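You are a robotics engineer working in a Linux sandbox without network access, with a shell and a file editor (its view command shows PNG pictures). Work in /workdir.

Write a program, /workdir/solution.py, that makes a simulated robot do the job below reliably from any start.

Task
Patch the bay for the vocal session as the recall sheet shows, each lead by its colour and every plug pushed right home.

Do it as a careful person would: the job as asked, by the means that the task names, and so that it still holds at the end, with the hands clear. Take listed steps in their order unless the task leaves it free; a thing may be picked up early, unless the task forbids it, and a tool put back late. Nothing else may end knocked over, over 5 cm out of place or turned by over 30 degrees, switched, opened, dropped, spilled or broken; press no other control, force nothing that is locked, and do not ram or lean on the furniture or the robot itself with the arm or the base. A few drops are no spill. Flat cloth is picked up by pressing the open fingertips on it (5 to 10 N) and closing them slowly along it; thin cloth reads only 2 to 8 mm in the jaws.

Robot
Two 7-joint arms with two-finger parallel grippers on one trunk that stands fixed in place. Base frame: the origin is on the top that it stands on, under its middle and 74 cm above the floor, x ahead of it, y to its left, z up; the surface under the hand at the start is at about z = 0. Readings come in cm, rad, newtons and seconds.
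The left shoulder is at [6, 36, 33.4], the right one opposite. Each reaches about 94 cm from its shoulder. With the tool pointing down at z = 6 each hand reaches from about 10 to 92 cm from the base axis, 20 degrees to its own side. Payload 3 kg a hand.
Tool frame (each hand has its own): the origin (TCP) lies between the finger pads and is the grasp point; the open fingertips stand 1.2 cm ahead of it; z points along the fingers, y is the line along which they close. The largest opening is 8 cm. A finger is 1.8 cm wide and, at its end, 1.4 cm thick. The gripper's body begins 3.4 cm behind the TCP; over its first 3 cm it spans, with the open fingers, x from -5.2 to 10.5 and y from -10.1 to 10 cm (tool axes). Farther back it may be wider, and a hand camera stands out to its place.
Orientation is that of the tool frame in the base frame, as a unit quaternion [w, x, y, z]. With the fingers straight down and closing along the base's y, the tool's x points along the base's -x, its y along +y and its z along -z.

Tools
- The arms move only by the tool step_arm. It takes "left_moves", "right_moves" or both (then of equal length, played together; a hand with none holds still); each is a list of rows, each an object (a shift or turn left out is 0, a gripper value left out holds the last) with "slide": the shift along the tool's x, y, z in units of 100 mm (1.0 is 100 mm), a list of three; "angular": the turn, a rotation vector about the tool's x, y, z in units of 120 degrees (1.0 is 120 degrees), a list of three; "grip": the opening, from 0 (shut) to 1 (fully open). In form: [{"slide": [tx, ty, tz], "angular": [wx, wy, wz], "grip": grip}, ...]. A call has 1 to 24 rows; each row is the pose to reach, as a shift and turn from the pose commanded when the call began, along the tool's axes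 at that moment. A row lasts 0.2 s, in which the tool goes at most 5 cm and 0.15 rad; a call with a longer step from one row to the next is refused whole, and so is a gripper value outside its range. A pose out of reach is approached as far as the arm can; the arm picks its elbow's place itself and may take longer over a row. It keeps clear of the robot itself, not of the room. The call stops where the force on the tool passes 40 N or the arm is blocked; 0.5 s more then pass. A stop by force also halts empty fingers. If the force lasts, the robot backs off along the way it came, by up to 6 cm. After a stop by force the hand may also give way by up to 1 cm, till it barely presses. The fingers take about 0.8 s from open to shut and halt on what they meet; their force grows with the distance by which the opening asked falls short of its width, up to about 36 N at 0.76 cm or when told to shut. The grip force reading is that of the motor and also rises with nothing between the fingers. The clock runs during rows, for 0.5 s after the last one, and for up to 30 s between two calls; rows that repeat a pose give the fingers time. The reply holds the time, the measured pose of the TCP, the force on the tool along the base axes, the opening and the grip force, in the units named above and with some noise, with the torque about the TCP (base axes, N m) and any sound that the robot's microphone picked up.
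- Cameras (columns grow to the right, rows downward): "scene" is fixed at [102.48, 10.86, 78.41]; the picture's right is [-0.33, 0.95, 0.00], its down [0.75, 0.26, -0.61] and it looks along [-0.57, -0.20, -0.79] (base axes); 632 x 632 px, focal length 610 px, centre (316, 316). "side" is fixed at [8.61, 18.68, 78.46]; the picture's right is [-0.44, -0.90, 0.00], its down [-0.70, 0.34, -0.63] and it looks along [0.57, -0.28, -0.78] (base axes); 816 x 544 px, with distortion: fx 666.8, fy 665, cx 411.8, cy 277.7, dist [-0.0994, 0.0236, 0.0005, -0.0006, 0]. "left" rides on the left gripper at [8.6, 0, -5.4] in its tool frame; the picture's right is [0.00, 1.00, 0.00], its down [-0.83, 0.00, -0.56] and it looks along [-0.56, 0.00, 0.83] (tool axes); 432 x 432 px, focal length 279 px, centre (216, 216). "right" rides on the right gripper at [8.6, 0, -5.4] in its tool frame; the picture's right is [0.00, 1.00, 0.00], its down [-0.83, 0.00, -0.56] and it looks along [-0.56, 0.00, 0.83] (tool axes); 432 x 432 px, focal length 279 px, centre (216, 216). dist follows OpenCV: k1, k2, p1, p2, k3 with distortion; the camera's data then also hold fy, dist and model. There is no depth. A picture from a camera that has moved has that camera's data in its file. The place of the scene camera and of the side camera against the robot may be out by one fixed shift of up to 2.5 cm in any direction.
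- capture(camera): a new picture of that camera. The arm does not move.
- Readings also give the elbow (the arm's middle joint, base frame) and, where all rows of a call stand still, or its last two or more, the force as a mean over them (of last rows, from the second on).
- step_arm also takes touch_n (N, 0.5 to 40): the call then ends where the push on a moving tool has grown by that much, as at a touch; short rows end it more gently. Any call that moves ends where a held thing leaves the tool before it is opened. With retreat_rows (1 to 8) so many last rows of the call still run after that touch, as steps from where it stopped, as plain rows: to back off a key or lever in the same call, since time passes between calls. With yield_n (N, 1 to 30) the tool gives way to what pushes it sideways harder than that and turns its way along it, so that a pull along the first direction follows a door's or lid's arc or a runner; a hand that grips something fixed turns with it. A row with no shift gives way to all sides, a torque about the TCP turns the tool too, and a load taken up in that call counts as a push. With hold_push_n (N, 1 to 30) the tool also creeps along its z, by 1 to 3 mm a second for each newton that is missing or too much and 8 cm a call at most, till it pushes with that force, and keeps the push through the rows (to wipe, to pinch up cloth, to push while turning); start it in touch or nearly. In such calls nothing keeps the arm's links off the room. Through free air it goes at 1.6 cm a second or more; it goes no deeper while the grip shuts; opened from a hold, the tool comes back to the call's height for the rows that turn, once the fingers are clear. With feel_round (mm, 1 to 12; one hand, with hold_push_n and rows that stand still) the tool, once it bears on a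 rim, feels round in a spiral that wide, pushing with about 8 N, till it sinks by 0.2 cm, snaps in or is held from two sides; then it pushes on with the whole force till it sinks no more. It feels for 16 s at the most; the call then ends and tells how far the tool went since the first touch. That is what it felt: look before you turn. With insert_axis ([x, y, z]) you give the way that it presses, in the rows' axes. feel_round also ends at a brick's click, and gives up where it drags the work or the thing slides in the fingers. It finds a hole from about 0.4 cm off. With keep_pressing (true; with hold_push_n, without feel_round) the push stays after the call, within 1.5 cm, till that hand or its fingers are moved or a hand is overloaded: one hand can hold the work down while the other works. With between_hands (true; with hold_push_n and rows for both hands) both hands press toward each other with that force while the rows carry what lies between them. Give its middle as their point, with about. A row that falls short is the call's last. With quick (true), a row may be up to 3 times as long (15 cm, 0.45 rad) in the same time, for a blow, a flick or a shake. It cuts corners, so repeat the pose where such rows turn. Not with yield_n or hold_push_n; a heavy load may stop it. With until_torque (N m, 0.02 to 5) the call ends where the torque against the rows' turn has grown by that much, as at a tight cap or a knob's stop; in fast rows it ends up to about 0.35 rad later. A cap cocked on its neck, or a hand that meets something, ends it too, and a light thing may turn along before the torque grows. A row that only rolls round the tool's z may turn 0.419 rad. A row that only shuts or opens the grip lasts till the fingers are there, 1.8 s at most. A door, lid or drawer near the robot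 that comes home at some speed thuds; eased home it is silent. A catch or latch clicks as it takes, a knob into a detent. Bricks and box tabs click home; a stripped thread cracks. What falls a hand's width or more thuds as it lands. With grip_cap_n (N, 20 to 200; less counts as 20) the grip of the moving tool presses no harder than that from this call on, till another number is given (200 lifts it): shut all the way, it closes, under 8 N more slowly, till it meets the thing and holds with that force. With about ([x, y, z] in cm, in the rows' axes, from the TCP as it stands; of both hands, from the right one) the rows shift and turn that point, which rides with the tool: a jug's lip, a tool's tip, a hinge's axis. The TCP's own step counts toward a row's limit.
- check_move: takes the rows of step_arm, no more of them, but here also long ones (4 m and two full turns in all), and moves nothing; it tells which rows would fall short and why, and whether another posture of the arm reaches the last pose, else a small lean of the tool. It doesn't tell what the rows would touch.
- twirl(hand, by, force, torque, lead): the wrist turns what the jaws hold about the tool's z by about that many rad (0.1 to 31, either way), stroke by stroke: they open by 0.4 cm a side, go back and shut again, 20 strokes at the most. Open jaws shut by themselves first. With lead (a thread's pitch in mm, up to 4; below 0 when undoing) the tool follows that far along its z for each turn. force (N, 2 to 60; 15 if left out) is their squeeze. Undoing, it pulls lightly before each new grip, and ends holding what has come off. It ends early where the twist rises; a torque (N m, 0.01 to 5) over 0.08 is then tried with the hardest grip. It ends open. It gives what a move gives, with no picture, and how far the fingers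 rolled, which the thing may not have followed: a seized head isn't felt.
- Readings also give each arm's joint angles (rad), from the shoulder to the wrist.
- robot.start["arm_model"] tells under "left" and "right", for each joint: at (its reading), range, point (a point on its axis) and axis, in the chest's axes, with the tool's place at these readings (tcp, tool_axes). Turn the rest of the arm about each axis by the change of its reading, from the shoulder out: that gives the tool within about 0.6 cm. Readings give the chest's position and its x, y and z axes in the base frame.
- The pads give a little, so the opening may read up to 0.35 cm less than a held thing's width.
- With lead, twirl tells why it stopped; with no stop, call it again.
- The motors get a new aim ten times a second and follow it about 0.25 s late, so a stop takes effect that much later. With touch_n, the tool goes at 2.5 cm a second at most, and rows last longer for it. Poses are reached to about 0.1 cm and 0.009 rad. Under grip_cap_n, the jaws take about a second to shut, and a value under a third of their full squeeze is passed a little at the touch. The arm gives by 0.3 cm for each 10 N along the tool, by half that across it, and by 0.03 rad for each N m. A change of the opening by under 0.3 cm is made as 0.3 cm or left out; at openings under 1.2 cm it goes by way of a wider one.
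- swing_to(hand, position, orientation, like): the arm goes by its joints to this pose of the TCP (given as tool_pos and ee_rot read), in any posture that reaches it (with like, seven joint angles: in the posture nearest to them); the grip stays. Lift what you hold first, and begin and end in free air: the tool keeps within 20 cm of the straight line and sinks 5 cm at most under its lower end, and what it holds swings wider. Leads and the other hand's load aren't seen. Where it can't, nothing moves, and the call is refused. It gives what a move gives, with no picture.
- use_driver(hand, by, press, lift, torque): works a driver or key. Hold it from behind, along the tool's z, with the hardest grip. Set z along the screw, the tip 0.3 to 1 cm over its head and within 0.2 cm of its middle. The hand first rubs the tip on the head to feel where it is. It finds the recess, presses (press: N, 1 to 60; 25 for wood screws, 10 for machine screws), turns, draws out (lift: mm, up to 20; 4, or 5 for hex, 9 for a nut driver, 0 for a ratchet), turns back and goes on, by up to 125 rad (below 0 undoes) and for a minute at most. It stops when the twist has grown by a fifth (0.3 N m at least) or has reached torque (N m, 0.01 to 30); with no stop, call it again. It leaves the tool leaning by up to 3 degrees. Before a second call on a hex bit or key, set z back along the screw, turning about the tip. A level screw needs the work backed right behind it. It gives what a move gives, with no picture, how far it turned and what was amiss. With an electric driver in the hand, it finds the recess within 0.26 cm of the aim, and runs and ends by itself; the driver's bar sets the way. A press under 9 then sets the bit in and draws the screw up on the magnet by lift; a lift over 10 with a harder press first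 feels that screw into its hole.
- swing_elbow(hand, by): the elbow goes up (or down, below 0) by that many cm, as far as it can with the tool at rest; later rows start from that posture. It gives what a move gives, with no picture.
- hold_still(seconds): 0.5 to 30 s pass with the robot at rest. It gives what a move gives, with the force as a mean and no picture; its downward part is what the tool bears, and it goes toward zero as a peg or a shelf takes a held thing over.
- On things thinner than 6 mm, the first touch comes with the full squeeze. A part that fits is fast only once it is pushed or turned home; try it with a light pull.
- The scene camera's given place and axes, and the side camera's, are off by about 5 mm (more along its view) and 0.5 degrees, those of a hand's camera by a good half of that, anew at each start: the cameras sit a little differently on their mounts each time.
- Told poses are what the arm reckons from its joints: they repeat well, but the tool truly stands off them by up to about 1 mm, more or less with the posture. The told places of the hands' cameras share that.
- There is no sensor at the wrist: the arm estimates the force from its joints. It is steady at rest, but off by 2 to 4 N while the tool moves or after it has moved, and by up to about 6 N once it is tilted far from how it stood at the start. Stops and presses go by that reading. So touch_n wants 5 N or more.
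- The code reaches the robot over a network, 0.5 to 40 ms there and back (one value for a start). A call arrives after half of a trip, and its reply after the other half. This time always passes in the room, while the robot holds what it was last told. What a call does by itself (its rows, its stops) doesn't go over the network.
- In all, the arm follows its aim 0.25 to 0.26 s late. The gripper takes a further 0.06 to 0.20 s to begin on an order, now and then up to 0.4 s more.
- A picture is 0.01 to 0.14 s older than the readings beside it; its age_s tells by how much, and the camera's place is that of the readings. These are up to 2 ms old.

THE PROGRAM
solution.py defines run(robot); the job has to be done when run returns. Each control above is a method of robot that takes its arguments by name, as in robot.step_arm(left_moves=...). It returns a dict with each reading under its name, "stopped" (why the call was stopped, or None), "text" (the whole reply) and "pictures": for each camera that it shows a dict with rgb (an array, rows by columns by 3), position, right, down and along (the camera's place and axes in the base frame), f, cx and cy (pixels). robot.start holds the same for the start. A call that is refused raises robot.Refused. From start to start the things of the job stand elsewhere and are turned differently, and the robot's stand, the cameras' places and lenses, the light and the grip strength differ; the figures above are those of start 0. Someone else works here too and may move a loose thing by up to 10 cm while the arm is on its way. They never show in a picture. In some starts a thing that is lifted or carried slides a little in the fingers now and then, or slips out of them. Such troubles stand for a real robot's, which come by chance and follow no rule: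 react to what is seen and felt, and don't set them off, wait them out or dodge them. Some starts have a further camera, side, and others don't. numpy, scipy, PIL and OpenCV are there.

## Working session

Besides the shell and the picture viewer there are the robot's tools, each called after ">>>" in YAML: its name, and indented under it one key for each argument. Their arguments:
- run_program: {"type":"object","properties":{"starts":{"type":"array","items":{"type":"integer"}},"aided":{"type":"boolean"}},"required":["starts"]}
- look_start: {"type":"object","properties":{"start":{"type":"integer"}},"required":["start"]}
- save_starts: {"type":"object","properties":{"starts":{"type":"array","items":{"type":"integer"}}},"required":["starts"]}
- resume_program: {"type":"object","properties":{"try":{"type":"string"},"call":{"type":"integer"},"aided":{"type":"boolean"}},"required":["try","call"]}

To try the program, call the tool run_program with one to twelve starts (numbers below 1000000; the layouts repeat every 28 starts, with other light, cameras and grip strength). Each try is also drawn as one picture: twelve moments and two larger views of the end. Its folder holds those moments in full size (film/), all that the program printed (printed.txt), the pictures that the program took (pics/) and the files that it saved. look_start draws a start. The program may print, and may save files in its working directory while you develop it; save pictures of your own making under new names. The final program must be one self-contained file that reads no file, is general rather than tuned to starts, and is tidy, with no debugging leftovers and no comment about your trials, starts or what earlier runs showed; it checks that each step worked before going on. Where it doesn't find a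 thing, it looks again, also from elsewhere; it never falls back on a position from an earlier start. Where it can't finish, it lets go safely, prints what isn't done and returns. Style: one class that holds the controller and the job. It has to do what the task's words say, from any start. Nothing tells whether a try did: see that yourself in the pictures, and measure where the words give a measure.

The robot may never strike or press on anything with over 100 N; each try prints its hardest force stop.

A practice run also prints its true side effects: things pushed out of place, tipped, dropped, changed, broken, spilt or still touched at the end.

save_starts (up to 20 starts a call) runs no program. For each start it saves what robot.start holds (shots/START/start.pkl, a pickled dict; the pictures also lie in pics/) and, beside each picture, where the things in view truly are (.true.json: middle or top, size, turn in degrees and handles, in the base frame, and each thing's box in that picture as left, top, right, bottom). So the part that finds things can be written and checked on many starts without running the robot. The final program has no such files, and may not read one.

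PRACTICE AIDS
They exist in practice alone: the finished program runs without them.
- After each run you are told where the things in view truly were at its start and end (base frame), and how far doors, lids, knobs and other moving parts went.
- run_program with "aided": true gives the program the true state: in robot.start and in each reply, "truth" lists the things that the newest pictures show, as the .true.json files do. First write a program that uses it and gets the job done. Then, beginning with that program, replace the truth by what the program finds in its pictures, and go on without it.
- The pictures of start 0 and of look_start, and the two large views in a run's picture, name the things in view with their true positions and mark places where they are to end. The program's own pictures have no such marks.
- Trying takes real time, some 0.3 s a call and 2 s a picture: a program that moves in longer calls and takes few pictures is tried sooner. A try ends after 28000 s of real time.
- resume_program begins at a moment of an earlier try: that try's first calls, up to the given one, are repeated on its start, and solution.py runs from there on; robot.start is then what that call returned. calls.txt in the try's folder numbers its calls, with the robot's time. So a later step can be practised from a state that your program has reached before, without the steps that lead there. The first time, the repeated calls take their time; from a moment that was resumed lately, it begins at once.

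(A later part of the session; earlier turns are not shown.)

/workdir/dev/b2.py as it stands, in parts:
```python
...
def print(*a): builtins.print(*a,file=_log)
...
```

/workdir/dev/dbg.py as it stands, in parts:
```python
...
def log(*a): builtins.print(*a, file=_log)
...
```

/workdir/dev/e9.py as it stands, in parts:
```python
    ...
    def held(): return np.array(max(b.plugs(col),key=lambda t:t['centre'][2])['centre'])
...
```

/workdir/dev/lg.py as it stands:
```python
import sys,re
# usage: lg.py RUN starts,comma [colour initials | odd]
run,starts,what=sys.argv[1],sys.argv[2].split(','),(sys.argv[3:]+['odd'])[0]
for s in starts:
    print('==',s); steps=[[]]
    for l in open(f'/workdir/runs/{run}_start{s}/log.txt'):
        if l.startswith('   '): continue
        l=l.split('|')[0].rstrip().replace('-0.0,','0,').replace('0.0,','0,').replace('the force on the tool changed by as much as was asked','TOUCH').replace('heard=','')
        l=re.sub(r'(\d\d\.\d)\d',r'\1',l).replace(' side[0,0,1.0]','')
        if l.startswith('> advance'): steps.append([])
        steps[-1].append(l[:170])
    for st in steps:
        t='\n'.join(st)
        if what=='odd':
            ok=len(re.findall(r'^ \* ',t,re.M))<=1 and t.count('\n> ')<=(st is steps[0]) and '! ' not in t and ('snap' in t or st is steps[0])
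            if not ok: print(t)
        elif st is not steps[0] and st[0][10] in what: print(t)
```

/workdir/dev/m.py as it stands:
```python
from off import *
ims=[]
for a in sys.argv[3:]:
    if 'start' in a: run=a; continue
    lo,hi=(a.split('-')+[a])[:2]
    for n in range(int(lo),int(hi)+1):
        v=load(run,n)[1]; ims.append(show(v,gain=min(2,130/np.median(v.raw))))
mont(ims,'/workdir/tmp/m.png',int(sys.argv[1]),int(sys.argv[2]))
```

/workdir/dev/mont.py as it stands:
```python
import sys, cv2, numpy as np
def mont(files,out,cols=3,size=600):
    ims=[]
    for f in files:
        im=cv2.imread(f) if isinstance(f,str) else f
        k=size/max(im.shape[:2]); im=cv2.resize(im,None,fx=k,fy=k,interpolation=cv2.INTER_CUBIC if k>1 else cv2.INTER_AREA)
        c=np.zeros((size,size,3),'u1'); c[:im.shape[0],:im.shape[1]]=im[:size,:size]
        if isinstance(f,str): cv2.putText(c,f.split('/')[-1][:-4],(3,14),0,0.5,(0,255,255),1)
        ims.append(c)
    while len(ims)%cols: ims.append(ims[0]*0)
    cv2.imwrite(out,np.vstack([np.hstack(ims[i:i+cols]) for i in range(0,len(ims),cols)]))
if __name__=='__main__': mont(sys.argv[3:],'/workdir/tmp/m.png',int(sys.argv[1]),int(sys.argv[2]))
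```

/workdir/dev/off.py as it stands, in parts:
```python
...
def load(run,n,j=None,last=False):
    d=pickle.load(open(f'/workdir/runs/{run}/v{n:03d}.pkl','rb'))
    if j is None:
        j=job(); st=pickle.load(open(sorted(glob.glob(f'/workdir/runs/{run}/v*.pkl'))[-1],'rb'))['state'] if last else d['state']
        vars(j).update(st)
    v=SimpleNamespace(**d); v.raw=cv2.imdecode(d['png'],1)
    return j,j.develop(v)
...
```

View /workdir/runs/022_start26/x.png

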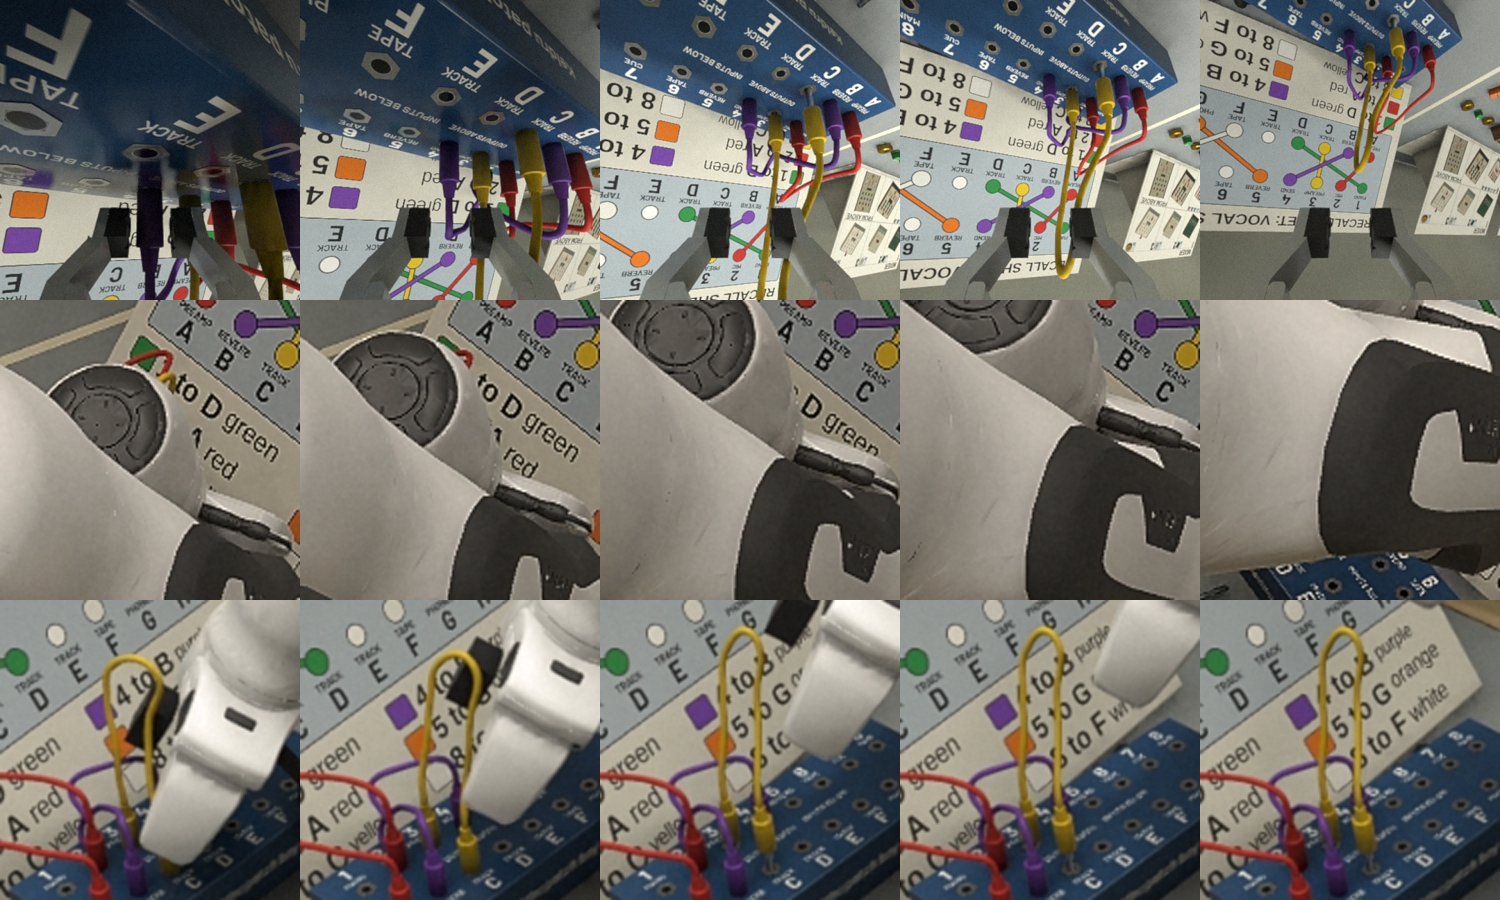

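```bash
cd /workdir/dev; python3 lg.py 019 23 y | grep -v "look_at" | cut -c1-200 | head -70
```

```text
== 23
> advance yellow #42 v13
< find ([[70.7,-18.4,0.69],[-0.41,0.91,0.0]],[[74.3,-16.7,0.69],[-0.41,0.91,0.0]]) TRUE 74.2,-16.2,0.7/90 70.6,-17.9,0.7/90
< choose_relay G(r s90 c12/0 at[70.8,-18.4,0.7]) [[0.26,-0.97,-0.0],[62.0,-3.14,0.66]]
> relay yellow #48 v15
< reach G(r s90 c12/0 at[70.8,-18.4,0.7])
> advance yellow #62 v16
< find ([[61.9,-3.19,0.69],[-0.2,0.98,-0.0]],[[70.8,-0.31,0.69],[-0.59,0.81,-0.0]]) TRUE 70.6,0.2,1.0/92 61.8,-2.7,0.8/93
< reach G(r s44 c6/2 at[61.9,-3.2,0.7]) (0, 2)
< held v19 p44(1.07,0.00,2.21) -> p44(1.05,0.02,2.21) TRUE 55.3,-6.1,4.4/8 56.7,-11.2,16.6/3
< held v20 p44(1.05,0.02,2.21) -> p43(0.99,0.01,2.23) TRUE 56.7,-14.4,3.2/23 56.7,-23.1,9.8/3
< carry S(h-80 c2)
 * #88 st r (57.4,-23.0,8.36) F2 w1.24 sank (-0.02,0.02,-1.86)
 * #90 st r (57.4,-22.9,7.25) F2 w1.28 sank (0.03,0.06,-1.13) snap
> advance yellow #92 v21
< find ([[56.5,-14.4,2.59],[-0.48,-0.17,0.86]]) TRUE 56.3,-14.4,3.0/30 56.7,-23.1,5.4/1
< reach G(r s44 c4/0 at[56.5,-14.5,2.6] side[-0.1,1.0,0.1]) (1, 2)
< held v24 p44(1.05,-0.00,2.19) -> p43(1.05,0.03,2.20) TRUE 56.7,-13.5,13.4/13 56.7,-23.1,5.4/0
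< held v25 p43(1.05,0.03,2.20) -> p44(1.26,0.00,2.36) TRUE 56.6,-18.5,9.6/14 56.7,-23.1,5.4/0
< carry S(h0 c3)
 * #118 st r (56.6,-18.1,9.92) F11 w1.25  (-0.04,0.11,-0.38)
 * #120 st r (56.7,-18.3,9.49) F9 w1.27  (0.08,-0.19,-0.44)
 * #121 st r (56.6,-18.3,9.51) F10 w1.27
 * #122 st r (56.5,-17.3,6.54) F3 w1.29 sank (-0.06,0.93,-2.93)
!  insert failed: no plug is in the fingers
> recover  #125 v26
 * #130 sw r (50.0,5.37,32.1) F1 w4.00  thud
< inspect v27 3:0.00 TRUE off:
> advance yellow #137 v28
< find ([[62.7,-9.75,0.69],[-0.9,-0.43,0.0]]) TRUE 62.5,-9.8,0.8/82 56.7,-23.1,5.4/1
< choose_relay G(r s110 c7/0 at[62.8,-9.8,0.7]) [[0.94,-0.35,-0.0],[65.0,-3.15,0.66]]
> relay yellow #143 v30
< reach G(r s110 c7/0 at[62.8,-9.8,0.7])
< confirm v30 moved [[-0.88,-0.44,-0.0],[0,-0.01,0.0]]
 * #151 st r (60.5,-10.8,2.08) F2 w1.99 TOUCH
!  relay failed: the fingers met something on the way to the plug
> recover  #151 v31
< inspect v33 3:0.00 TRUE off:
> advance yellow #166 v34
< find ([[62.7,-9.66,0.69],[-0.89,-0.46,0.0]]) TRUE 62.5,-9.8,0.8/82 56.7,-23.1,5.4/1
< choose_relay G(r s110 c7/0 at[62.8,-9.7,0.7]) [[0.94,-0.35,-0.0],[65.0,-3.15,0.66]]
> relay yellow #172 v36
< reach G(r s110 c7/0 at[62.8,-9.7,0.7])
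< confirm v36 moved [[-1.04,-0.56,0.0],[-0.01,0.02,0.0]]
 * #180 st r (60.4,-10.8,2.04) F2 w2.00 TOUCH
!  relay failed: the fingers met something on the way to the plug
> recover  #180 v37
< inspect v39 3:0.00 TRUE off:
> advance yellow #195 v40
< find ([[62.7,-9.6,0.69],[-0.87,-0.49,0.0]]) TRUE 62.5,-9.8,0.8/82 56.7,-23.1,5.4/1
> replug yellow #201 v42
< reach G(r s44 c4/0 at[56.7,-23.2,5.1] side[0.9,0.4,0.0]) (0, 2)
 * #209 st r (57.5,-7.04,35.9) F1 w1.28  pop
!  replug failed: the arm fell short
> recover  #210 v42
< inspect v41  TRUE off:
> advance yellow #545 v93
< find () TRUE 46.5,6.2,1.0/98 51.6,-1.6,0.7/90
> survey  #556 v96
< find ([[46.7,6.39,0.69],[-0.49,-0.87,-0.0]],[[51.6,-1.48,0.69],[-0.08,-1.0,-0.0]]) TRUE 46.5,6.2,1.0/98 51.6,-1.6,0.7/90
< choose_relay G(l s70 c35/0 at[51.6,-1.5,0.7]) [[-0.26,-0.97,-0.0],[35.0,-3.06,0.66]]
< choose_with_room G(l s44 c35/0 at[46.7,6.4,0.7])
< reach G(l s51 c36/0 at[46.7,6.4,0.7]) (1, 2)
< held v100 p51(1.14,-0.00,2.04) -> p51(1.18,0.01,2.06) TRUE 56.8,-6.6,16.6/8 61.0,-8.1,4.1/47
< held v101 p51(1.18,0.01,2.06) -> p52(1.21,0.01,2.07) TRUE 56.6,-18.6,9.8/8 58.8,-13.6,1.3/71
< carry S(h0 c3)
 * #586 st l (56.7,-18.4,10.1) F11 w1.28  (0.04,-0.30,-0.03)
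< held v102 p52(1.21,0.01,2.07) -> p52(1.19,0.01,2.05) TRUE 56.4,-18.9,9.1/10 58.9,-13.7,1.2/74
 * #591 st l (56.6,-18.7,9.45) F4 w1.28 sank (0.26,-0.02,-0.71)
 * #593 st l (56.7,-18.1,7.23) F4 w1.28 sank (0.07,0.07,-1.97) snap
```

```bash
cd /workdir/dev; python3 lg.py 019 23 y | grep -v "look_at" | cut -c1-200 | sed -n 71,130p; python3 m.py 3 432 019_start23 25 30 104-107
```

```text
> advance yellow #595 v103
< find ([[58.3,-13.4,1.11],[0.98,-0.1,0.19]]) TRUE 56.7,-18.9,5.4/0 58.5,-13.6,0.7/82
< choose_relay G(l s70 c19/6 at[58.3,-13.4,1.1] side[-0.1,0.5,0.8]) [[-0.94,-0.34,-0.0],[51.5,-6.11,0.66]]
> relay yellow #602 v105
< reach G(l s70 c19/6 at[58.3,-13.4,1.1] side[-0.1,0.5,0.8])
< confirm v105 moved [[-0.31,0.12,-0.12],[-0.01,-0.03,0.01]]
 * #609 st l (59.8,-12.6,2.82) F3 w1.99 TOUCH
!  relay failed: the fingers met something on the way to the plug
> recover  #609 v106
< inspect v112 1:0.00 2:0.00 4:0.00 5:0.00 8:0.00 A:0.00 B:0.00 C:0.00 D:0.00 F:0.00 G:0.00 TRUE off:
> advance yellow #637 v113
< find ([[58.3,-13.5,0.94],[0.98,-0.11,0.18]]) TRUE 56.7,-18.9,5.4/0 58.6,-13.7,0.7/82
< choose_relay None None
> replug yellow #644 v115
< reach G(l s44 c15/10 at[56.7,-19.0,5.1] side[0,1.0,0.0]) (1, 2)
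 * #653 st l (56.7,-2.94,36.0) F2 w1.28  pop
< held v115 p44(1.00,-0.00,2.20) -> p44(1.04,0.00,2.24) TRUE 56.7,-6.8,16.5/1 61.2,-7.1,2.6/43
< held v116 p44(1.04,0.00,2.24) -> p45(1.04,0.00,2.25) TRUE 56.7,-18.8,9.7/0 60.2,-11.8,0.9/80
< carry S(h0 c3)
 * #664 st l (56.6,-18.1,8.49) F4 w1.28 sank (-0.02,0.03,-0.76)
 * #666 st l (56.6,-18.1,7.36) F2 w1.28 sank (0.00,-0.02,-1.12) snap
< inspect v123 1:0.00 2:0.00 4:0.00 5:0.00 8:0.00 A:0.00 B:0.00 C:0.00 D:0.00 F:0.00 G:0.00 TRUE off:
> advance yellow #691 v124
< find ([[59.9,-11.7,0.69],[0.88,-0.48,0.0]]) TRUE 56.6,-18.9,5.4/0 60.2,-11.9,0.7/89
< choose_relay None None
> replug yellow #699 v126
< reach G(l s44 c15/10 at[56.7,-19.0,5.1] side[0,1.0,0.0]) (1, 2)
 * #707 st l (56.7,-2.93,36.0) F1 w1.28  pop
< held v126 p44(1.05,-0.00,2.25) -> p45(1.08,-0.00,2.25) TRUE 56.7,-6.8,16.6/1 61.2,-7.0,2.6/44
< held v127 p45(1.08,-0.00,2.25) -> p45(1.09,-0.00,2.25) TRUE 56.7,-18.8,9.7/1 58.6,-11.5,0.7/82
< carry S(h0 c3)
 * #718 st l (56.6,-18.1,8.66) F2 w1.28 sank (-0.02,-0.03,-0.62)
 * #720 st l (56.6,-18.1,7.36) F3 w1.28 sank (0.01,-0.05,-1.29) snap
< inspect v134 1:0.00 2:0.00 4:0.00 5:0.00 8:0.00 A:0.00 B:0.00 C:0.00 D:0.00 F:0.00 G:0.00 TRUE off:
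> advance yellow #746 v135
< find ([[58.3,-11.5,0.69],[0.92,-0.38,-0.0]]) TRUE 56.6,-18.9,5.4/1 58.7,-11.6,0.7/90
< choose_relay None None
> replug yellow #753 v137
< reach G(l s44 c15/10 at[56.7,-19.0,5.1] side[0,1.0,0.0]) (1, 2)
 * #762 st l (56.7,-2.95,35.9) F1 w1.28  pop
< held v137 p44(0.98,-0.00,2.25) -> p45(1.03,0.00,2.28) TRUE 56.7,-6.8,16.5/0 61.1,-7.1,2.5/44
< held v138 p45(1.03,0.00,2.28) -> p45(1.03,-0.00,2.27) TRUE 56.7,-18.8,9.7/1 58.9,-11.2,0.7/82
< carry S(h0 c3)
 * #773 st l (56.6,-18.1,8.59) F2 w1.28 sank (-0.01,-0.02,-0.64)
 * #775 st l (56.6,-18.1,7.34) F3 w1.28 sank (0.00,-0.03,-1.24) snap
< inspect v145 1:0.00 2:0.00 4:0.00 5:0.00 8:0.00 A:0.00 B:0.00 C:0.00 D:0.00 F:0.00 G:0.00 TRUE off:
> advance yellow #800 v146
< find ([[58.6,-11.1,0.69],[0.9,-0.44,-0.0]]) TRUE 56.7,-18.9,5.4/1 58.9,-11.3,0.7/90
< choose_relay None None
> replug yellow #807 v148
< reach G(l s44 c15/10 at[56.7,-19.0,5.1] side[0,1.0,0.0]) (1, 2)
 * #816 st l (56.7,-2.95,35.9) F1 w1.25  pop
< held v148 p44(1.01,-0.00,2.27) -> p45(1.07,0.01,2.32) TRUE 56.7,-6.7,16.5/0 60.8,-6.9,2.5/46
< held v149 p45(1.07,0.01,2.32) -> p45(1.07,0.00,2.32) TRUE 56.6,-18.8,9.8/1 58.9,-10.9,0.7/82
< carry S(h0 c3)
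 * #827 st l (56.6,-18.1,8.67) F2 w1.25 sank (0.01,-0.03,-0.59)
 * #829 st l (56.6,-18.2,7.38) F2 w1.25 sank (0.02,-0.07,-1.29) snap
< inspect v156 1:0.00 2:0.00 4:0.00 5:0.00 8:0.00 A:0.00 B:0.00 C:0.00 D:0.00 F:0.00 G:0.00 TRUE off:
END {(0,1):0 (1,0):0 (1,1):0 (0,3):0 (1,6):0 (0,4):0 (1,5):0 (0,7):0 (1,3):0 (0,0):0 (1,2):0} 1421s
```

View /workdir/tmp/m.png

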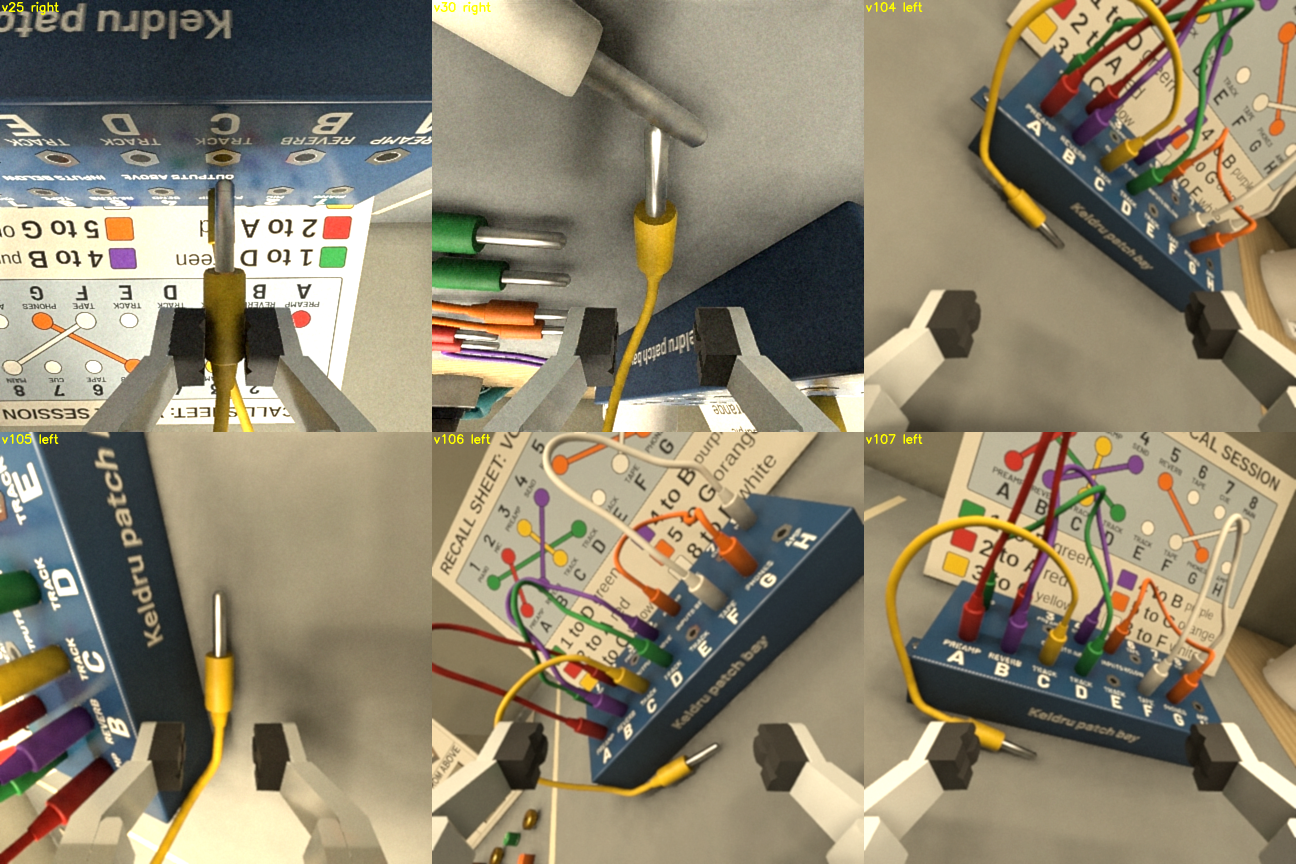

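```bash
cd /workdir/dev; cat src/30_plugs.py
```

```text
    # ---------------------------------------------------------------- seeing plugs

    @staticmethod
    def likeness(plugs, view, margin=0.16):
        """How well each plug's outline fits the view's colour map, compared this far in and outside."""
        points, normals = outline(plugs, view.camera[:3, 3])
        inner, outer = (sample(view.map, project(view, points + way * normals)) for way in (-margin, margin))
        return (inner - outer)[:, METAL == 0].mean(axis=1) - 0.25 * inner[:, METAL == 1].mean(axis=1)

    @staticmethod
    def edginess(plugs, view):
        """How much of each plug's outline lies on edges of any colour."""
        points, normals = outline(plugs, view.camera[:3, 3])
        margin = max(0.07, 1.2 / pixels_per_cm(view, plugs[0, 0]))
        inner, outer = (sample(view.shades, project(view, points + way * normals)) for way in (-margin, margin))
        in_picture = np.minimum(inner, outer).min(axis=2) > 2
        return (np.tanh(norm(inner - outer, axis=2) / 0.6) * in_picture).mean(axis=1)

    def fit(self, plugs, views, edges=0.5):
        """How well each plug fits the views; the edges count by this share, the colour by the rest."""
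        return np.mean([edges * self.edginess(plugs, view) + (1 - edges) * self.likeness(plugs, view)
                        for view in views], axis=0)

    @staticmethod
    def mark(view, colour, place):
        """Gives a view its map of this colour, for plugs near this place."""
        view.map = colour_map(view, colour, pixels_per_cm(view, place)) * view.clear
        return view

    @staticmethod
    def varied(plug, values, up):
        """The plug shifted (sideways, up, along) and tilted (sideways, up) about its barrel."""
        up, side, along = frame(plug[0], plug[1], up)[:3, :3].T
        axis = unit(along + values[:, 3:5] @ [side, up])
        centre = middle(plug) + values[:, :3] @ [side, up, along]
        return np.stack([centre - BARREL / 2 * axis, axis], axis=1)

    def refine(self, plug, views, edges):
        """The best fitting plug near this one, and its fit; with just one view it keeps its height."""
        free, up = (1, X + Y + 1e-3 * Z) if len(views) > 1 else (0, Z)
        values, _ = self.climb(lambda values: self.fit(self.varied(plug, values, up), views, edges),
                               np.zeros(5), [0.2, 0.2 * free, 0.3, 0.12, 0.12 * free], count=150)
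        plugs = self.varied(plug, values[None], up)
        return plugs[0], self.fit(plugs, views)[0]

    def search(self, colour, views, centre, extent, height=0):
        """Loose plugs of a colour round a place, flat on the table or anyhow up to a height."""
        scales = [pixels_per_cm(self.mark(view, colour, centre), centre) for view in views]
        steps = np.arange(-extent, extent, 0.3)
        places = lattice(centre[0] + steps, centre[1] + steps, BARREL_R + np.arange(0, height + 0.1, 0.35))
        blob = np.min([sample(blur(view.map, 0.4 * scale) - 0.6 * blur(view.map, 1.3 * scale), project(view, places))
                       for view, scale in zip(views, scales)], axis=0)
        places = places[np.argsort(-blob)[:(blob > 0.25).sum()]]
        places = places[self.vacant(places, views)]
        places = places[np.sort(np.unique(np.round(places / 0.7), axis=0, return_index=True)[1])[:400]]
        turns = np.arange(130) * 2.4 if height else np.radians(np.arange(0, 360, 12))
        rise = np.linspace(-0.3, 1, 130) if height else 0 * turns
        axes = np.column_stack([np.sqrt(1 - rise ** 2) * np.cos(turns), np.sqrt(1 - rise ** 2) * np.sin(turns), rise])
        rough = []
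        for place in places:
            plugs = np.stack([place - BARREL / 2 * axes, axes], axis=1)
            fits = np.mean([self.likeness(plugs, view, 0.3) for view in views], axis=0)
            fits *= plugs[:, 0, 2] - SHAFT * rise > -1
            rough.append((plugs[fits.argmax()], fits.max()))
        found = []
        for plug, _ in self.distinct(rough, 0.25)[:6]:
            for start in (plug, np.array([plug[0] + BARREL * plug[1], -plug[1]])):
                plug, fit = self.refine(start, views, 0.2)
                if self.room_gap(plug[0] - SHAFT * plug[1]) > -0.6 and self.room_gap(middle(plug)) > 0.3:
                    found.append((plug, fit))
        return self.distinct(found, 0.3)

    def vacant(self, places, views):
        """Which places could hold a loose plug's barrel and are in sight of all the views."""
        free = np.ones(len(places), bool)
        for view, share in itertools.product(views, np.linspace(0, 0.4, 9)):
            free &= self.room_gap(places + share * (view.camera[:3, 3] - places)) > 0
        for socket in self.proud:
            free &= norm(places - middle(self.seated_plug(socket)) - 0.7 * Z, axis=1) > 2
        return free

    @staticmethod
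    def distinct(found, least):
        """The plugs that fit at least this well, best first and each only once."""
        kept = []
        for plug, fit in sorted(found, key=lambda item: -item[1]):
            if fit > least and all(norm(middle(plug) - middle(other)) > 1.2 for other, _ in kept):
                kept.append((plug, fit))
        return kept

    def survey(self, colours):
        """Looks over the table from above and notes where the plugs of these colours lie."""
        found = {colour: [] for colour in colours}
        for place in ((0, 14), (19, 12), (-19, 12), (8, 26), (-12, 26), (24, -2), (-24, -2), (33, 16)):
            centre = transform(self.bay, np.array([*place, -BAY_HEIGHT]))
            missing = [colour for colour in colours if len(self.distinct(found[colour], LIKELY)) < self.out(colour)]
            heading = self.random.uniform(0, 60)
            for view in self.views_of(centre, [(heading, 80, 32), (90, 60, 34)], 1 if missing else 0):
                for colour in missing:
                    found[colour] += self.search(colour, [view], centre, 22)
        for colour in colours:
            self.loose[colour] = [plug for plug, _ in self.distinct(found[colour], DOUBTFUL)[:self.out(colour)]]

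    def find(self, colour, centre, extent, height):
        """Notes where a lead's loose plugs are, from pictures of a place from several sides."""
        views, found, target = [], [], centre
        for side in ((35, 42, 20), (-30, 42, 20), (5, 65, 20), (85, 55, 22), (-80, 55, 22), (140, 65, 26),
                     (-140, 65, 26), (0, 80, 32)):
            for view in self.views_of(target, [side], 1):
                for earlier in views[-2:]:
                    found += self.search(colour, [earlier, view], centre, extent, height)
                views.append(view)
                found = self.distinct([self.refine(plug, self.best_views(plug, views), 0.75)
                                       for plug, _ in self.distinct(found, 0.4)[:5]], 0.35)
            fits = [fit for _, fit in found[:self.out(colour)] if fit > DOUBTFUL]
            if min(fits, default=0) > SURE or len(views) > 2 and min(fits, default=1) > LIKELY or len(views) == 5:
                break
            target = middle(found[0][0]) if fits else centre
        self.loose[colour] = [self.settled(plug) for plug, _ in self.distinct(found, LIKELY)[:self.out(colour)]]
        return self.loose[colour]

    def best_views(self, plug, views):
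        return sorted(views, key=lambda view: self.fit(plug[None], [view])[0])[-3:]

    @staticmethod
    def settled(plug):
        """A plug that seems to lie on the table, laid exactly on it."""
        if abs(plug[1, 2]) > 0.2 or middle(plug)[2] > BARREL_R + 0.25:
            return plug
        return np.array([[*plug[0, :2], BARREL_R], unit(plug[1] * [1, 1, 0])])

    def confirm(self, colour, hand, plug, side):
        """The plug as seen from just before the grasp, coming from this side."""
        def score(values):
            return self.fit(self.varied(plug, values, side), [view], 0.5 if HUES[colour] else 1)

        view = self.look(hand)
        view.map = colour_map(view, colour, pixels_per_cm(view, plug[0]))
        grid = lattice(np.arange(-0.8, 0.81, 0.08), [0], np.arange(-1, 1.1, 0.1), [-0.1, 0, 0.1], [0])
        values, fit = self.climb(score, grid[score(grid).argmax()], [0.06, 0, 0.1, 0.05, 0])
        if fit < 0.45:
            raise RuntimeError("the plug is no longer where it was seen")
        return self.varied(plug, values[None], side)[0]

    def held_plug(self, hand, held):
        """Measures anew how the plug sits in the tool frame, in case it has slid."""
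        def score(values):
            doubt = np.log1p((values / [0.08, 0.1, 0.3, 0.02, 0.06]) ** 2) @ [0.02, 0.04, 0.03, 0.03, 0.05]
            return self.edginess(self.varied(expected, values, side), view) - doubt

        view = self.look(hand)
        self.check_hold(hand)
        expected, side = moved(view.tool, held), view.tool[:3, :3] @ (X - Z)
        grid = lattice([0], np.arange(-0.4, 0.41, 0.2), np.arange(-1.5, 1.5, 0.08), [0], np.arange(-0.5, 0.51, 0.1))
        values, _ = self.climb(score, grid[score(grid).argmax()], [0.05, 0.15, 0.08, 0.015, 0.1])
        return moved(inv(view.tool), self.varied(expected, values[None], side)[0])

    def seated_plug(self, socket, hand=None):
        return np.array([self.socket_place(socket, hand) + self.proud.get(socket, 0) * Z, Z])

    def seating(self, colour, socket, view):
        """How far a picture shows the plug to stand out of its socket, and how surely."""
        place = self.socket_place(socket, view.name)
        self.mark(view, colour, place)
        values = lattice([-0.1, 0, 0.1], [0], np.arange(-0.4, SHAFT - 0.4, 0.04), [0], [0])
        plugs = self.varied(np.array([place, Z]), values, view.camera[:3, 3] - place)
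        fits = self.likeness(plugs, view, 0.08) + self.likeness(plugs, view, 0.2)
        return values[fits.argmax(), 2], fits.max() / 2

    def seen_empty(self, socket, view):
        """Whether a picture shows the socket's dark hole amid its bright nut."""
        ring = np.array([self.direction(heading) for heading in range(0, 360, 30)])
        mouth = self.socket_place(socket, view.name) - NUT * Z
        value = blur(view.raw.min(axis=2), 0.6) * view.clear + 10
        hole, nut = (sample(value, project(view, mouth + radius * ring)) for radius in (0.1, 0.5))
        return nut.min() > 1.8 * hole.mean()

    def inspect(self):
        """Checks the plugs from several sides; one that snapped home is so unless it is seen not to be."""
        colours = {socket: colour for colour in self.patch for socket in self.patch[colour]}
        heights, empty = {socket: [] for socket in colours}, set()
        for side in ((20, 30, 24), (-20, 35, 24), (60, 35, 27), (0, 55, 25), (-100, 50, 27), (180, 70, 28),
                     (120, 45, 29)):
            unsure = [self.socket_place(socket) for socket in set(self.proud) - empty
                      if len(heights[socket]) < 2 or np.median(heights[socket]) > HOME]
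            if unsure:
                for view in self.views_of(np.mean(unsure, axis=0) + Z, [side], 1):
                    for socket, colour in colours.items():
                        height, fit = self.seating(colour, socket, view)
                        if self.seen_empty(socket, view):
                            empty.add(socket)
                        elif fit > 0.5:
                            heights[socket].append(height)
        for socket, seen in heights.items():
            home = self.proud.get(socket) == 0
            if len(seen) >= 2 + (socket in empty):
                if not home or min(seen) > HOME:
                    self.proud[socket] = max(np.median(seen), HOME)
            elif socket in empty or not (home or seen):
                self.proud.pop(socket, None)
        self.jammed &= set(self.proud)
```

```bash
cd /workdir/dev; cat src/40_plan.py; sed -n '/^def grip/,/^class/p' src/00_head.py | head -24
```

```text
    # ---------------------------------------------------------------- planning

    def out(self, colour):
        """How many of a lead's plugs are out of the sockets."""
        return sum(socket not in self.proud for socket in self.patch[colour])

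    def anchor(self, colour, socket=None):
        """Where a lead is tethered by a plug in another socket than this one, if it is."""
        ends = [end for end in self.patch[colour] if end in self.proud and end != socket]
        return self.socket_place(ends[0]) if ends else None

    def seat_pose(self, hand, held, socket, heading, proud=0):
        """The tool's pose that stands the held plug in a socket, with the hand on this side."""
        upright = frame(self.socket_place(socket, hand) + proud * Z, -Z, self.direction(heading))
        return upright @ inv(frame(held[0], -held[1], X - Z))

    def lead_in(self, colour, socket, heading):
        """The way to just over a socket, as shifts from where the tool ends up.

        A free lead comes in low from the front, so that its other plug ends up leaning on
        the bay. A tethered plug comes down on the hand's side, to nudge other cables aside.
        """
        front, side, over = self.direction(0), self.direction(heading), (SHAFT + 1.2) * Z
        if self.anchor(colour, socket) is None:
            return [12 * front + 11 * Z, 10 * front + over, over]
        return [5 * side + (16 if socket[0] == REAR else 8) * Z, 2.5 * side + 7.3 * Z, over]

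    def choose_seat(self, colour, hand, held, socket, posture):
        """The best side for the hand at a socket, and the posture from which to come in.

        Where the hand cannot go all the way down as it holds the plug, the seat is staged:
        the plug goes in half way and is then taken more steeply.
        """
        def in_the_way(tools):
            return (self.crowding(tools, 1.6, self.seated_plug(socket))
                    + np.where(self.hand_gap(tools, OPEN) > 0.3, 0, np.inf))

        anchor = self.anchor(colour, socket)
        tethered = anchor is not None
        free = np.arange(-30, 31, 5) if socket[0] == FRONT else np.array([-110, -100, -90, -80, 80, 90, 100, 110])
        headings = np.arange(-150, 151, 10) if tethered else free
        tools = np.array([self.seat_pose(hand, held, socket, heading) for heading in headings])
        steep = tools @ frame(held[0], -held[1], X - Z) @ grip(STEEP)
        starts = np.array([pose(self.lead_in(colour, socket, heading)[0]) for heading in headings]) @ tools
        angles, cost = self.postures(hand, tools)
        if tethered:
            near, near_cost = self.postures(hand, tools, posture)
            angles, cost = np.where((near_cost < cost + 2)[:, None], near, angles), np.minimum(near_cost, cost + 2)
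        angles, start_cost = self.postures(hand, starts, angles)
        direct, staged = in_the_way(tools), 2 + np.maximum(in_the_way(pose(1.1 * Z) @ tools), in_the_way(steep))
        cost += start_cost / 2 + np.minimum(direct, staged)
        if tethered:
            harmless = 175 + 6 * norm(self.socket_place(socket) - anchor)
            twist = abs(self.twist(hand, posture, angles, anchor, socket))
            cost += np.interp(twist - harmless, [0, 100, 300], [0, 25, 40])
            cost += 10 * ramp(abs(angles - posture).max(axis=1), 2.3, 3)
        cost += abs(headings) / (12 if socket[0] == FRONT else 80)
        best = cost.argmin()
        return SimpleNamespace(cost=cost[best], heading=headings[best], staged=staged[best] < direct[best],
                               angles=angles[best])

    def twist(self, hand, start, ends, anchor, socket):
        """How far the cable is twisted on the way to each posture over a socket; much twist throws a loop."""
        tools = self.forward(hand, np.linspace(start, ends, 12).reshape(-1, 7))[0]
        turned = np.diff(self.heading(tools[:, :3, 1]).reshape(12, -1), axis=0)
        swept = self.heading(self.socket_place(socket) - anchor) - self.heading(tools[0, :3, 3] - anchor)
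        return wrapped(turned).sum(axis=0) - 2 * wrapped(swept)

    def grasps(self, hand, plug, hold, opening=OPEN):
        """The ways for a hand to take a plug with this hold, from all round it."""
        upright = plug[1, 2] > 0.7
        natural = frame(plug[0], -plug[1], self.direction(0) if upright else Z)
        rolls = np.arange(-180, 180, 7.5)
        frames = np.array([natural @ turn(Z, roll) for roll in rolls])
        clear = self.hand_gap(frames @ hold, opening) > -0.3
        if not clear.any():
            return []
        rolls, frames = rolls[clear], frames[clear]
        tools = frames @ hold
        backs = unit(frames[:, :3, 0] + (2 if self.over_bay(plug) and upright else 0.2) * plug[1])
        starts = np.array([pose(9 * back) for back in backs]) @ tools
        angles, cost = self.postures(hand, tools)
        angles, start_cost = self.postures(hand, starts, angles)
        crowding = self.crowding(tools, opening, plug)
        cost += start_cost / 2 + crowding + abs(rolls) / (6 if not upright else 60 if self.over_bay(plug) else 10)
        cost += np.where(self.hand_gap(starts, opening) > 1, 0, np.inf)
        return [SimpleNamespace(cost=cost[k], crowding=crowding[k], hand=hand, plug=plug, hold=hold,
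                                opening=opening, side=frames[k, :3, 0], back=backs[k], angles=angles[k])
                for k in np.flatnonzero(np.isfinite(cost))]

    def over_bay(self, plug):
        x, y, _ = transform(inv(self.bay), middle(plug))
        return abs(x) < BAY_BOX[1, 0] and y < BAY_BOX[1, 1]

    def choose_grasp(self, colour, plugs, socket=None, slants=(44, 51, 60, 70)):
        """The best way to take one of these plugs: for a socket, or just to lay it elsewhere."""
        options = []
        for (rank, slant), shy, hand in itertools.product(enumerate(slants), [0] if socket else [0, 0.3], self.bay_for):
            handicap = rank * (rank + 1) + 15 * shy
            if cheapest(options) and cheapest(options).cost < handicap:
                continue
            grasps = [grasp for plug in plugs for grasp in self.grasps(hand, plug, pose(shy * X) @ grip(slant))
                      if grasp.crowding < (25 if self.over_bay(plug) else 8)]
            for grasp in grasps:
                grasp.cost += handicap + (hand in self.parked) + self.random.uniform(0, 2 * self.setbacks[colour])
            for _ in range(3 if socket and self.anchor(colour, socket) is not None else 1):
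                grasp = cheapest(grasps)
                grasps = [other for other in grasps if other.side @ grasp.side < 0.8]
                if grasp and socket:
                    seat = self.choose_seat(colour, hand, held_at(slant), socket, grasp.angles)
                    grasp.cost, grasp.socket, grasp.heading = grasp.cost + seat.cost, socket, seat.heading
                options.append(grasp)
        return cheapest(grasp for grasp in options if grasp and grasp.cost < 60)

    def choose_first(self, colour, plug, plugs):
        """The best way to begin a free lead with this one of its plugs, and the socket for it."""
        rear, front = self.patch[colour]
        options = []
        for socket in [front] if (FRONT, rear[1]) in self.proud else [front, rear]:
            grasp = self.choose_grasp(colour, [plug], socket)
            if grasp:
                hang = 5 * other_side(plug, plugs, grasp.side) * turn(Z, grasp.heading)[:3, 0]
                grasp.cost += self.second_cost(colour, socket, hang)
                options += [grasp] if grasp.cost < 90 else []
        return cheapest(options)

    def choose_with_room(self, colour, plugs):
        """The best way to begin a free lead if no loose plug were in the way."""
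        loose, self.loose = self.loose, {}
        grasp = cheapest(self.choose_first(colour, plug, plugs) for plug in plugs)
        self.loose = loose
        return grasp

    def second_cost(self, colour, first, hang):
        """The cost of the second plug, if it hangs so from the first and comes to lean on the bay's front."""
        x, y, _ = SOCKETS[first] + hang
        if y < -0.5:
            return np.inf
        leaning = moved(self.bay, [[x, BAY_BOX[1, 1] + 1.4, SHAFT - BAY_HEIGHT], unit(Z - 0.3 * Y)])
        self.proud[first] = 0
        grasp = self.choose_grasp(colour, [leaning], self.patch[colour][first[0] == REAR], slants=[44])
        del self.proud[first]
        return (grasp.cost if grasp else 50) + 25 * ramp(abs(x), 11, 15)

    def choose_spot(self, colour, grasp):
        """A plug's frame where it has room on the table and a hand can take it for the bay."""
        anchor, own = self.anchor(colour), grasp.plug
        yaws = np.arange(-30, 31, 15) if anchor is None else [-95, -70, 70, 95]
        spots = np.array([frame(transform(self.bay, np.array([x, y, BARREL_R - BAY_HEIGHT])), -self.direction(yaw), Z)
                          for x, y, yaw in lattice(np.arange(-26, 26, 1.5), [10, 12, 15, 18], yaws)])
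        laid = np.stack([spots[:, :3, 3], -spots[:, :3, 2]], axis=1)
        cost = norm(laid - own, axis=2) @ [0.4, 1] + self.random.uniform(0, 1 + 2 * self.setbacks[colour], len(laid))
        body = transform(spots, np.outer([2, 0, -1.5, -3], Z))
        for plug in sum(self.loose.values(), []):
            if norm(middle(plug) - middle(own)) > 1.2:
                lead = plug[0] + np.outer(np.arange(-SHAFT, 17), plug[1])
                cost += 10 * ramp(norm(body[:, :, None] - lead, axis=3).min(axis=(1, 2)), 4, 1.5)
        if anchor is None:
            others = [plug for plug in self.loose[colour] if plug is not own] or [own]
            cost += [8 * (other_side(plug, others, Z) * other_side(own, others, Z) < 0) for plug in laid]
        else:
            cost += 20 * ramp(norm(laid[:, 0] + 8 * laid[:, 1] - anchor, axis=1), 13, 20)
        cost[np.minimum(self.hand_gap(spots @ grip(44), 3), self.hand_gap(spots @ grasp.hold, 3)) < -0.3] += 100
        spots, cost = spots[np.argsort(cost)[:250]], np.sort(cost)[:250]
        cost += self.postures(grasp.hand, spots @ grasp.hold)[1]
        for hand, yaw in itertools.product(self.bay_for, (-10, 10)):
            cost += np.minimum(self.postures(hand, spots @ turn(X, yaw) @ grip(44))[1], 10) / 2
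        return spots[cost.argmin()]

    def choose_relay(self, colour, plugs):
        """The best way to lay a lead elsewhere; its cost includes that of beginning the lead from there."""
        options = []
        for plug in plugs:
            grasp = self.choose_grasp(colour, [plug], slants=(90, 70, 110, 45))
            if grasp:
                grasp.spot = self.choose_spot(colour, grasp)
                if self.out(colour) == 2:
                    laid = moved(grasp.spot, [0 * Z, -Z])
                    self.loose[colour] = [laid if other is plug else other for other in plugs]
                    then = self.choose_first(colour, laid, self.loose[colour])
                    self.loose[colour] = plugs
                    grasp.cost += then.cost if then else 90
                options.append(grasp)
        return cheapest(options)

def grip(slant):
    """The tool's pose in the frame of a plug (z to its tip) that the pads hold at this slant."""
    angle = np.radians(slant)
    offset = 1.2 * np.sin(angle) + 0.9 * abs(np.cos(angle)) - BARREL_R
    return pose([offset, 0, -np.interp(slant, [30, 45, 90], [2.35, 2.28, 1.5])]) @ turn(Y, -slant)


def cheapest(options):
    return min(filter(None, options), key=lambda option: option.cost, default=None)


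def held_at(slant):
    """A plug in the tool frame, as the pads hold it at this slant."""
    return moved(inv(grip(slant)), [0 * Z, -Z])


class PatchJob:
```

```bash
cd /workdir/dev; cat > sl.py <<'EOF'
import sys,re,glob
for run in sys.argv[1].split(','):
  for d in sorted(glob.glob(f'/workdir/runs/{run}_start*'),key=lambda s:int(s.split('start')[1])):
    out=[]
    try: L=open(d+'/log.txt').readlines()
    except: continue
    for i,l in enumerate(L[:-1]):
        if l.startswith('< held') and L[i+1].startswith('< carry') and 'TRUE' in l:
            ps=[(float(a[2]),int(a[3])) for a in re.findall(r'([-\d.]+),([-\d.]+),([-\d.]+)/(\d+)',l.split('TRUE')[1])]
            ps=[p for p in ps if 8.5<p[0]<11]
            if ps: out.append(min(ps,key=lambda p:abs(p[0]-9.75))[1])
    print(d.split('/')[-1],' '.join(map(str,out)), 'DROPS',sum('no plug is in' in l for l in L))
EOF
python3 sl.py 017,018,019
```

```text
017_start1 0 1 1 2 0 2 0 2 DROPS 0
017_start3 0 4 0 0 1 0 0 0 DROPS 0
017_start5 1 3 0 3 0 0 0 1 0 0 0 DROPS 0
017_start7 0 2 0 3 1 1 1 1 DROPS 0
017_start13 1 0 0 3 0 1 0 2 DROPS 1
017_start15 0 3 0 2 1 1 0 0 1 0 DROPS 1
017_start20 1 0 1 3 0 1 0 1 0 0 DROPS 0
017_start25 1 2 3 4 0 0 0 1 1 7 1 DROPS 0
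018_start1 0 1 0 2 0 2 0 1 1 1 DROPS 0
018_start3 1 0 8 4 0 1 0 0 0 1 DROPS 0
018_start4 0 1 2 4 1 1 0 0 0 0 DROPS 0
018_start5 0 1 0 3 1 0 0 1 0 0 DROPS 0
018_start7 0 1 0 2 1 1 0 2 0 1 DROPS 1
018_start8 0 0 1 3 1 0 0 1 0 1 DROPS 0
018_start12 1 1 0 2 3 1 0 0 4 1 DROPS 0
018_start13 1 7 1 4 1 1 1 1 0 0 DROPS 0
018_start19 1 1 0 3 0 0 0 2 0 0 DROPS 0
018_start22 0 3 1 2 1 0 1 0 1 0 3 DROPS 2
018_start23 1 10 2 1 2 0 0 0 1 0 1 DROPS 1
018_start26 0 0 0 2 0 4 0 2 0 0 15 DROPS 7
019_start3 1 0 1 3 0 1 1 1 2 0 DROPS 0
019_start4 0 1 6 0 1 0 0 0 0 0 1 DROPS 1
019_start5 1 0 0 1 1 1 0 0 0 1 DROPS 0
019_start7 1 1 0 0 1 0 0 2 0 1 DROPS 0
019_start13 1 1 1 0 0 1 1 1 1 1 DROPS 0
019_start22 5 0 0 1 0 0 1 1 0 1 DROPS 0
019_start23 3 14 1 0 0 1 1 1 0 1 8 0 1 1 1 DROPS 1
019_start26 0 0 1 0 1 0 0 2 0 0 DROPS 0
```

```bash
cd /workdir/dev; cat off.py | head -40; sed -n '/^def outline/,/^def [a-z]*(/p' src/00_head.py; grep -n -B1 -A8 "METAL" src/00_head.py | sed -n 1,14p
```

```text
import pickle, glob, time, sys
from sol import *
from mont import mont
np.set_printoptions(precision=2, suppress=True, linewidth=200)
def job(start=0):
    o=pickle.load(open(f'/workdir/shots/{start%28}/start.pkl','rb'))
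    return PatchJob(SimpleNamespace(start=o,Refused=KeyError))
def load(run,n,j=None,last=False):
    d=pickle.load(open(f'/workdir/runs/{run}/v{n:03d}.pkl','rb'))
    if j is None:
        j=job(); st=pickle.load(open(sorted(glob.glob(f'/workdir/runs/{run}/v*.pkl'))[-1],'rb'))['state'] if last else d['state']
        vars(j).update(st)
    v=SimpleNamespace(**d); v.raw=cv2.imdecode(d['png'],1)
    return j,j.develop(v)
def show(v,plugs=(),k=2,gain=None,img=None):
    im=v.raw[:,:,::-1] if img is None else cv2.cvtColor((np.clip(img,0,1)*255).astype('u1'),cv2.COLOR_GRAY2BGR)
    im=cv2.resize(im,None,fx=k,fy=k,interpolation=cv2.INTER_CUBIC)
    if gain: im=cv2.convertScaleAbs(im,alpha=gain)
    for p in plugs:
        for uv in project(v,outline(np.array(p)[None],v.camera[:3,3])[0][0]): cv2.circle(im,tuple(int(x) for x in (uv+.5)*k),1,(255,0,255),-1)
    cv2.putText(im,'v%d %s'%(v.n,v.name),(3,22),0,.8,(0,255,255),2)
    return im
def truth(v,colour):
    return [t for t in v.truth or [] if t['name']==colour+' jack plug']
if __name__=='__main__':
    run=sys.argv[1]; ims=[]
    for a in sys.argv[4:]:
        lo,hi=(a.split('-')+[a])[:2]
        for n in range(int(lo),int(hi)+1):
            v=load(run,n)[1]; ims.append(show(v,gain=min(1.6,150/np.median(v.raw))))
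    mont(ims,'/workdir/tmp/m.png',int(sys.argv[2]),int(sys.argv[3]))
def outline_table():
    """Samples of a plug's outline: along, sideways, end (0 on a side), is metal."""
    rows = [(-SHAFT + SHAFT_R, 0, -1, 1)] * 4
    for side in (-1, 1):
        rows += [(t, side * SHAFT_R, 0, 1) for t in np.linspace(-2.4, -0.4, 6)]
        rows += [(t, side * BARREL_R, 0, 0) for t in np.linspace(0.25, BARREL - 0.25, 8)]
        rows += [(BARREL + t, side * (0.45 - 0.13 * t), 0, 0) for t in (0.45, 0.65, 0.85)]
        rows += [(0, side * a, -1, 0) for a in (0.1, 0.25, 0.4, 0.52)]
        rows += [(BARREL, side * a, 1, 0) for a in (0.52, 0.58)]
    return np.array(rows).T


ALONG, SIDEWAYS, END, METAL = outline_table()


def outline(plugs, eye):
199-
200:ALONG, SIDEWAYS, END, METAL = outline_table()
201-
202-
203-def outline(plugs, eye):
204-    """Points on each plug's outline as seen from the eye, and their outward normals."""
205-    shoulder, axis = plugs[:, None, 0], plugs[:, None, 1]
206-    spine = shoulder + ALONG[:, None] * axis
207-    sight = unit(spine - eye)
208-    slant = (sight * axis).sum(axis=-1, keepdims=True)
--
211-                       END[:, None] * unit(axis - slant * sight))
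212:    rim = -END * (1 - METAL) * np.sqrt(np.maximum(BARREL_R ** 2 - SIDEWAYS ** 2, 0))
213-    points = (spine + SIDEWAYS[:, None] * across + np.sign(slant) * rim[:, None] * np.cross(across, axis)
```

```bash
cd /workdir/dev; cat > hd.py <<'EOF'
# dataset of held views with truth
from off import *
import re
data=[]
for d in sorted(glob.glob('/workdir/runs/01[789]_start*')):
    run=d.split('/')[-1]; L=open(d+'/log.txt').readlines(); col=None
    for i,l in enumerate(L[:-1]):
        if l.startswith('> advance'): col=l.split()[2]
        m=re.match(r'< held v(\d+) p(\d+)\((.*?)\) -> p(\d+)\((.*?)\)',l)
        if not m or col=='white': continue
        n=int(m[1]); dd=pickle.load(open(f'{d}/v{n:03d}.pkl','rb'))
        ts=[t for t in dd['truth'] or [] if t['name']==col+' jack plug']
        if not ts: continue
        t=min(ts,key=lambda t:norm(np.array(t['centre'])-dd['tool'][:3,3]))
        def H(p,s):
            a=np.radians(float(p)); return np.array([eval(s),[-np.sin(a),0,-np.cos(a)]])
        data.append(dict(run=run,n=n,col=col,before=H(m[2],m[3]),after=H(m[4],m[5]),t=t,tool=dd['tool'],second=L[i+1].startswith('< carry')))
pickle.dump(data,open('/workdir/tmp/held.pkl','wb')); print(len(data)); print(data[0]['t'])
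rng=np.random.default_rng(0); ims=[]
sel=[x for x in data if x['t']['tilt']>=6][:14]+[data[k] for k in rng.choice(len(data),22)]
for x in sel:
    v=load(x['run'],x['n'])[1]
    im=cv2.resize(v.raw[160:290,190:245,::-1],None,fx=2.2,fy=2.2,interpolation=cv2.INTER_CUBIC); im=cv2.convertScaleAbs(im,alpha=1.3)
    cv2.putText(im,'%d'%x['t']['tilt'],(3,22),0,.7,(0,255,255),2); ims.append(im)
cv2.imwrite('/workdir/tmp/m.png',np.vstack([np.hstack(ims[k:k+12]) for k in (0,12,24)]))
EOF
python3 hd.py
```

```text
575
{'name': 'yellow jack plug', 'centre': [56.7, -6.9, 9.8], 'size': [1.4, 1.4, 6.8], 'yaw': -2.0, 'tilt': 1, 'foot_top_z': [6.4, 13.2]}
```

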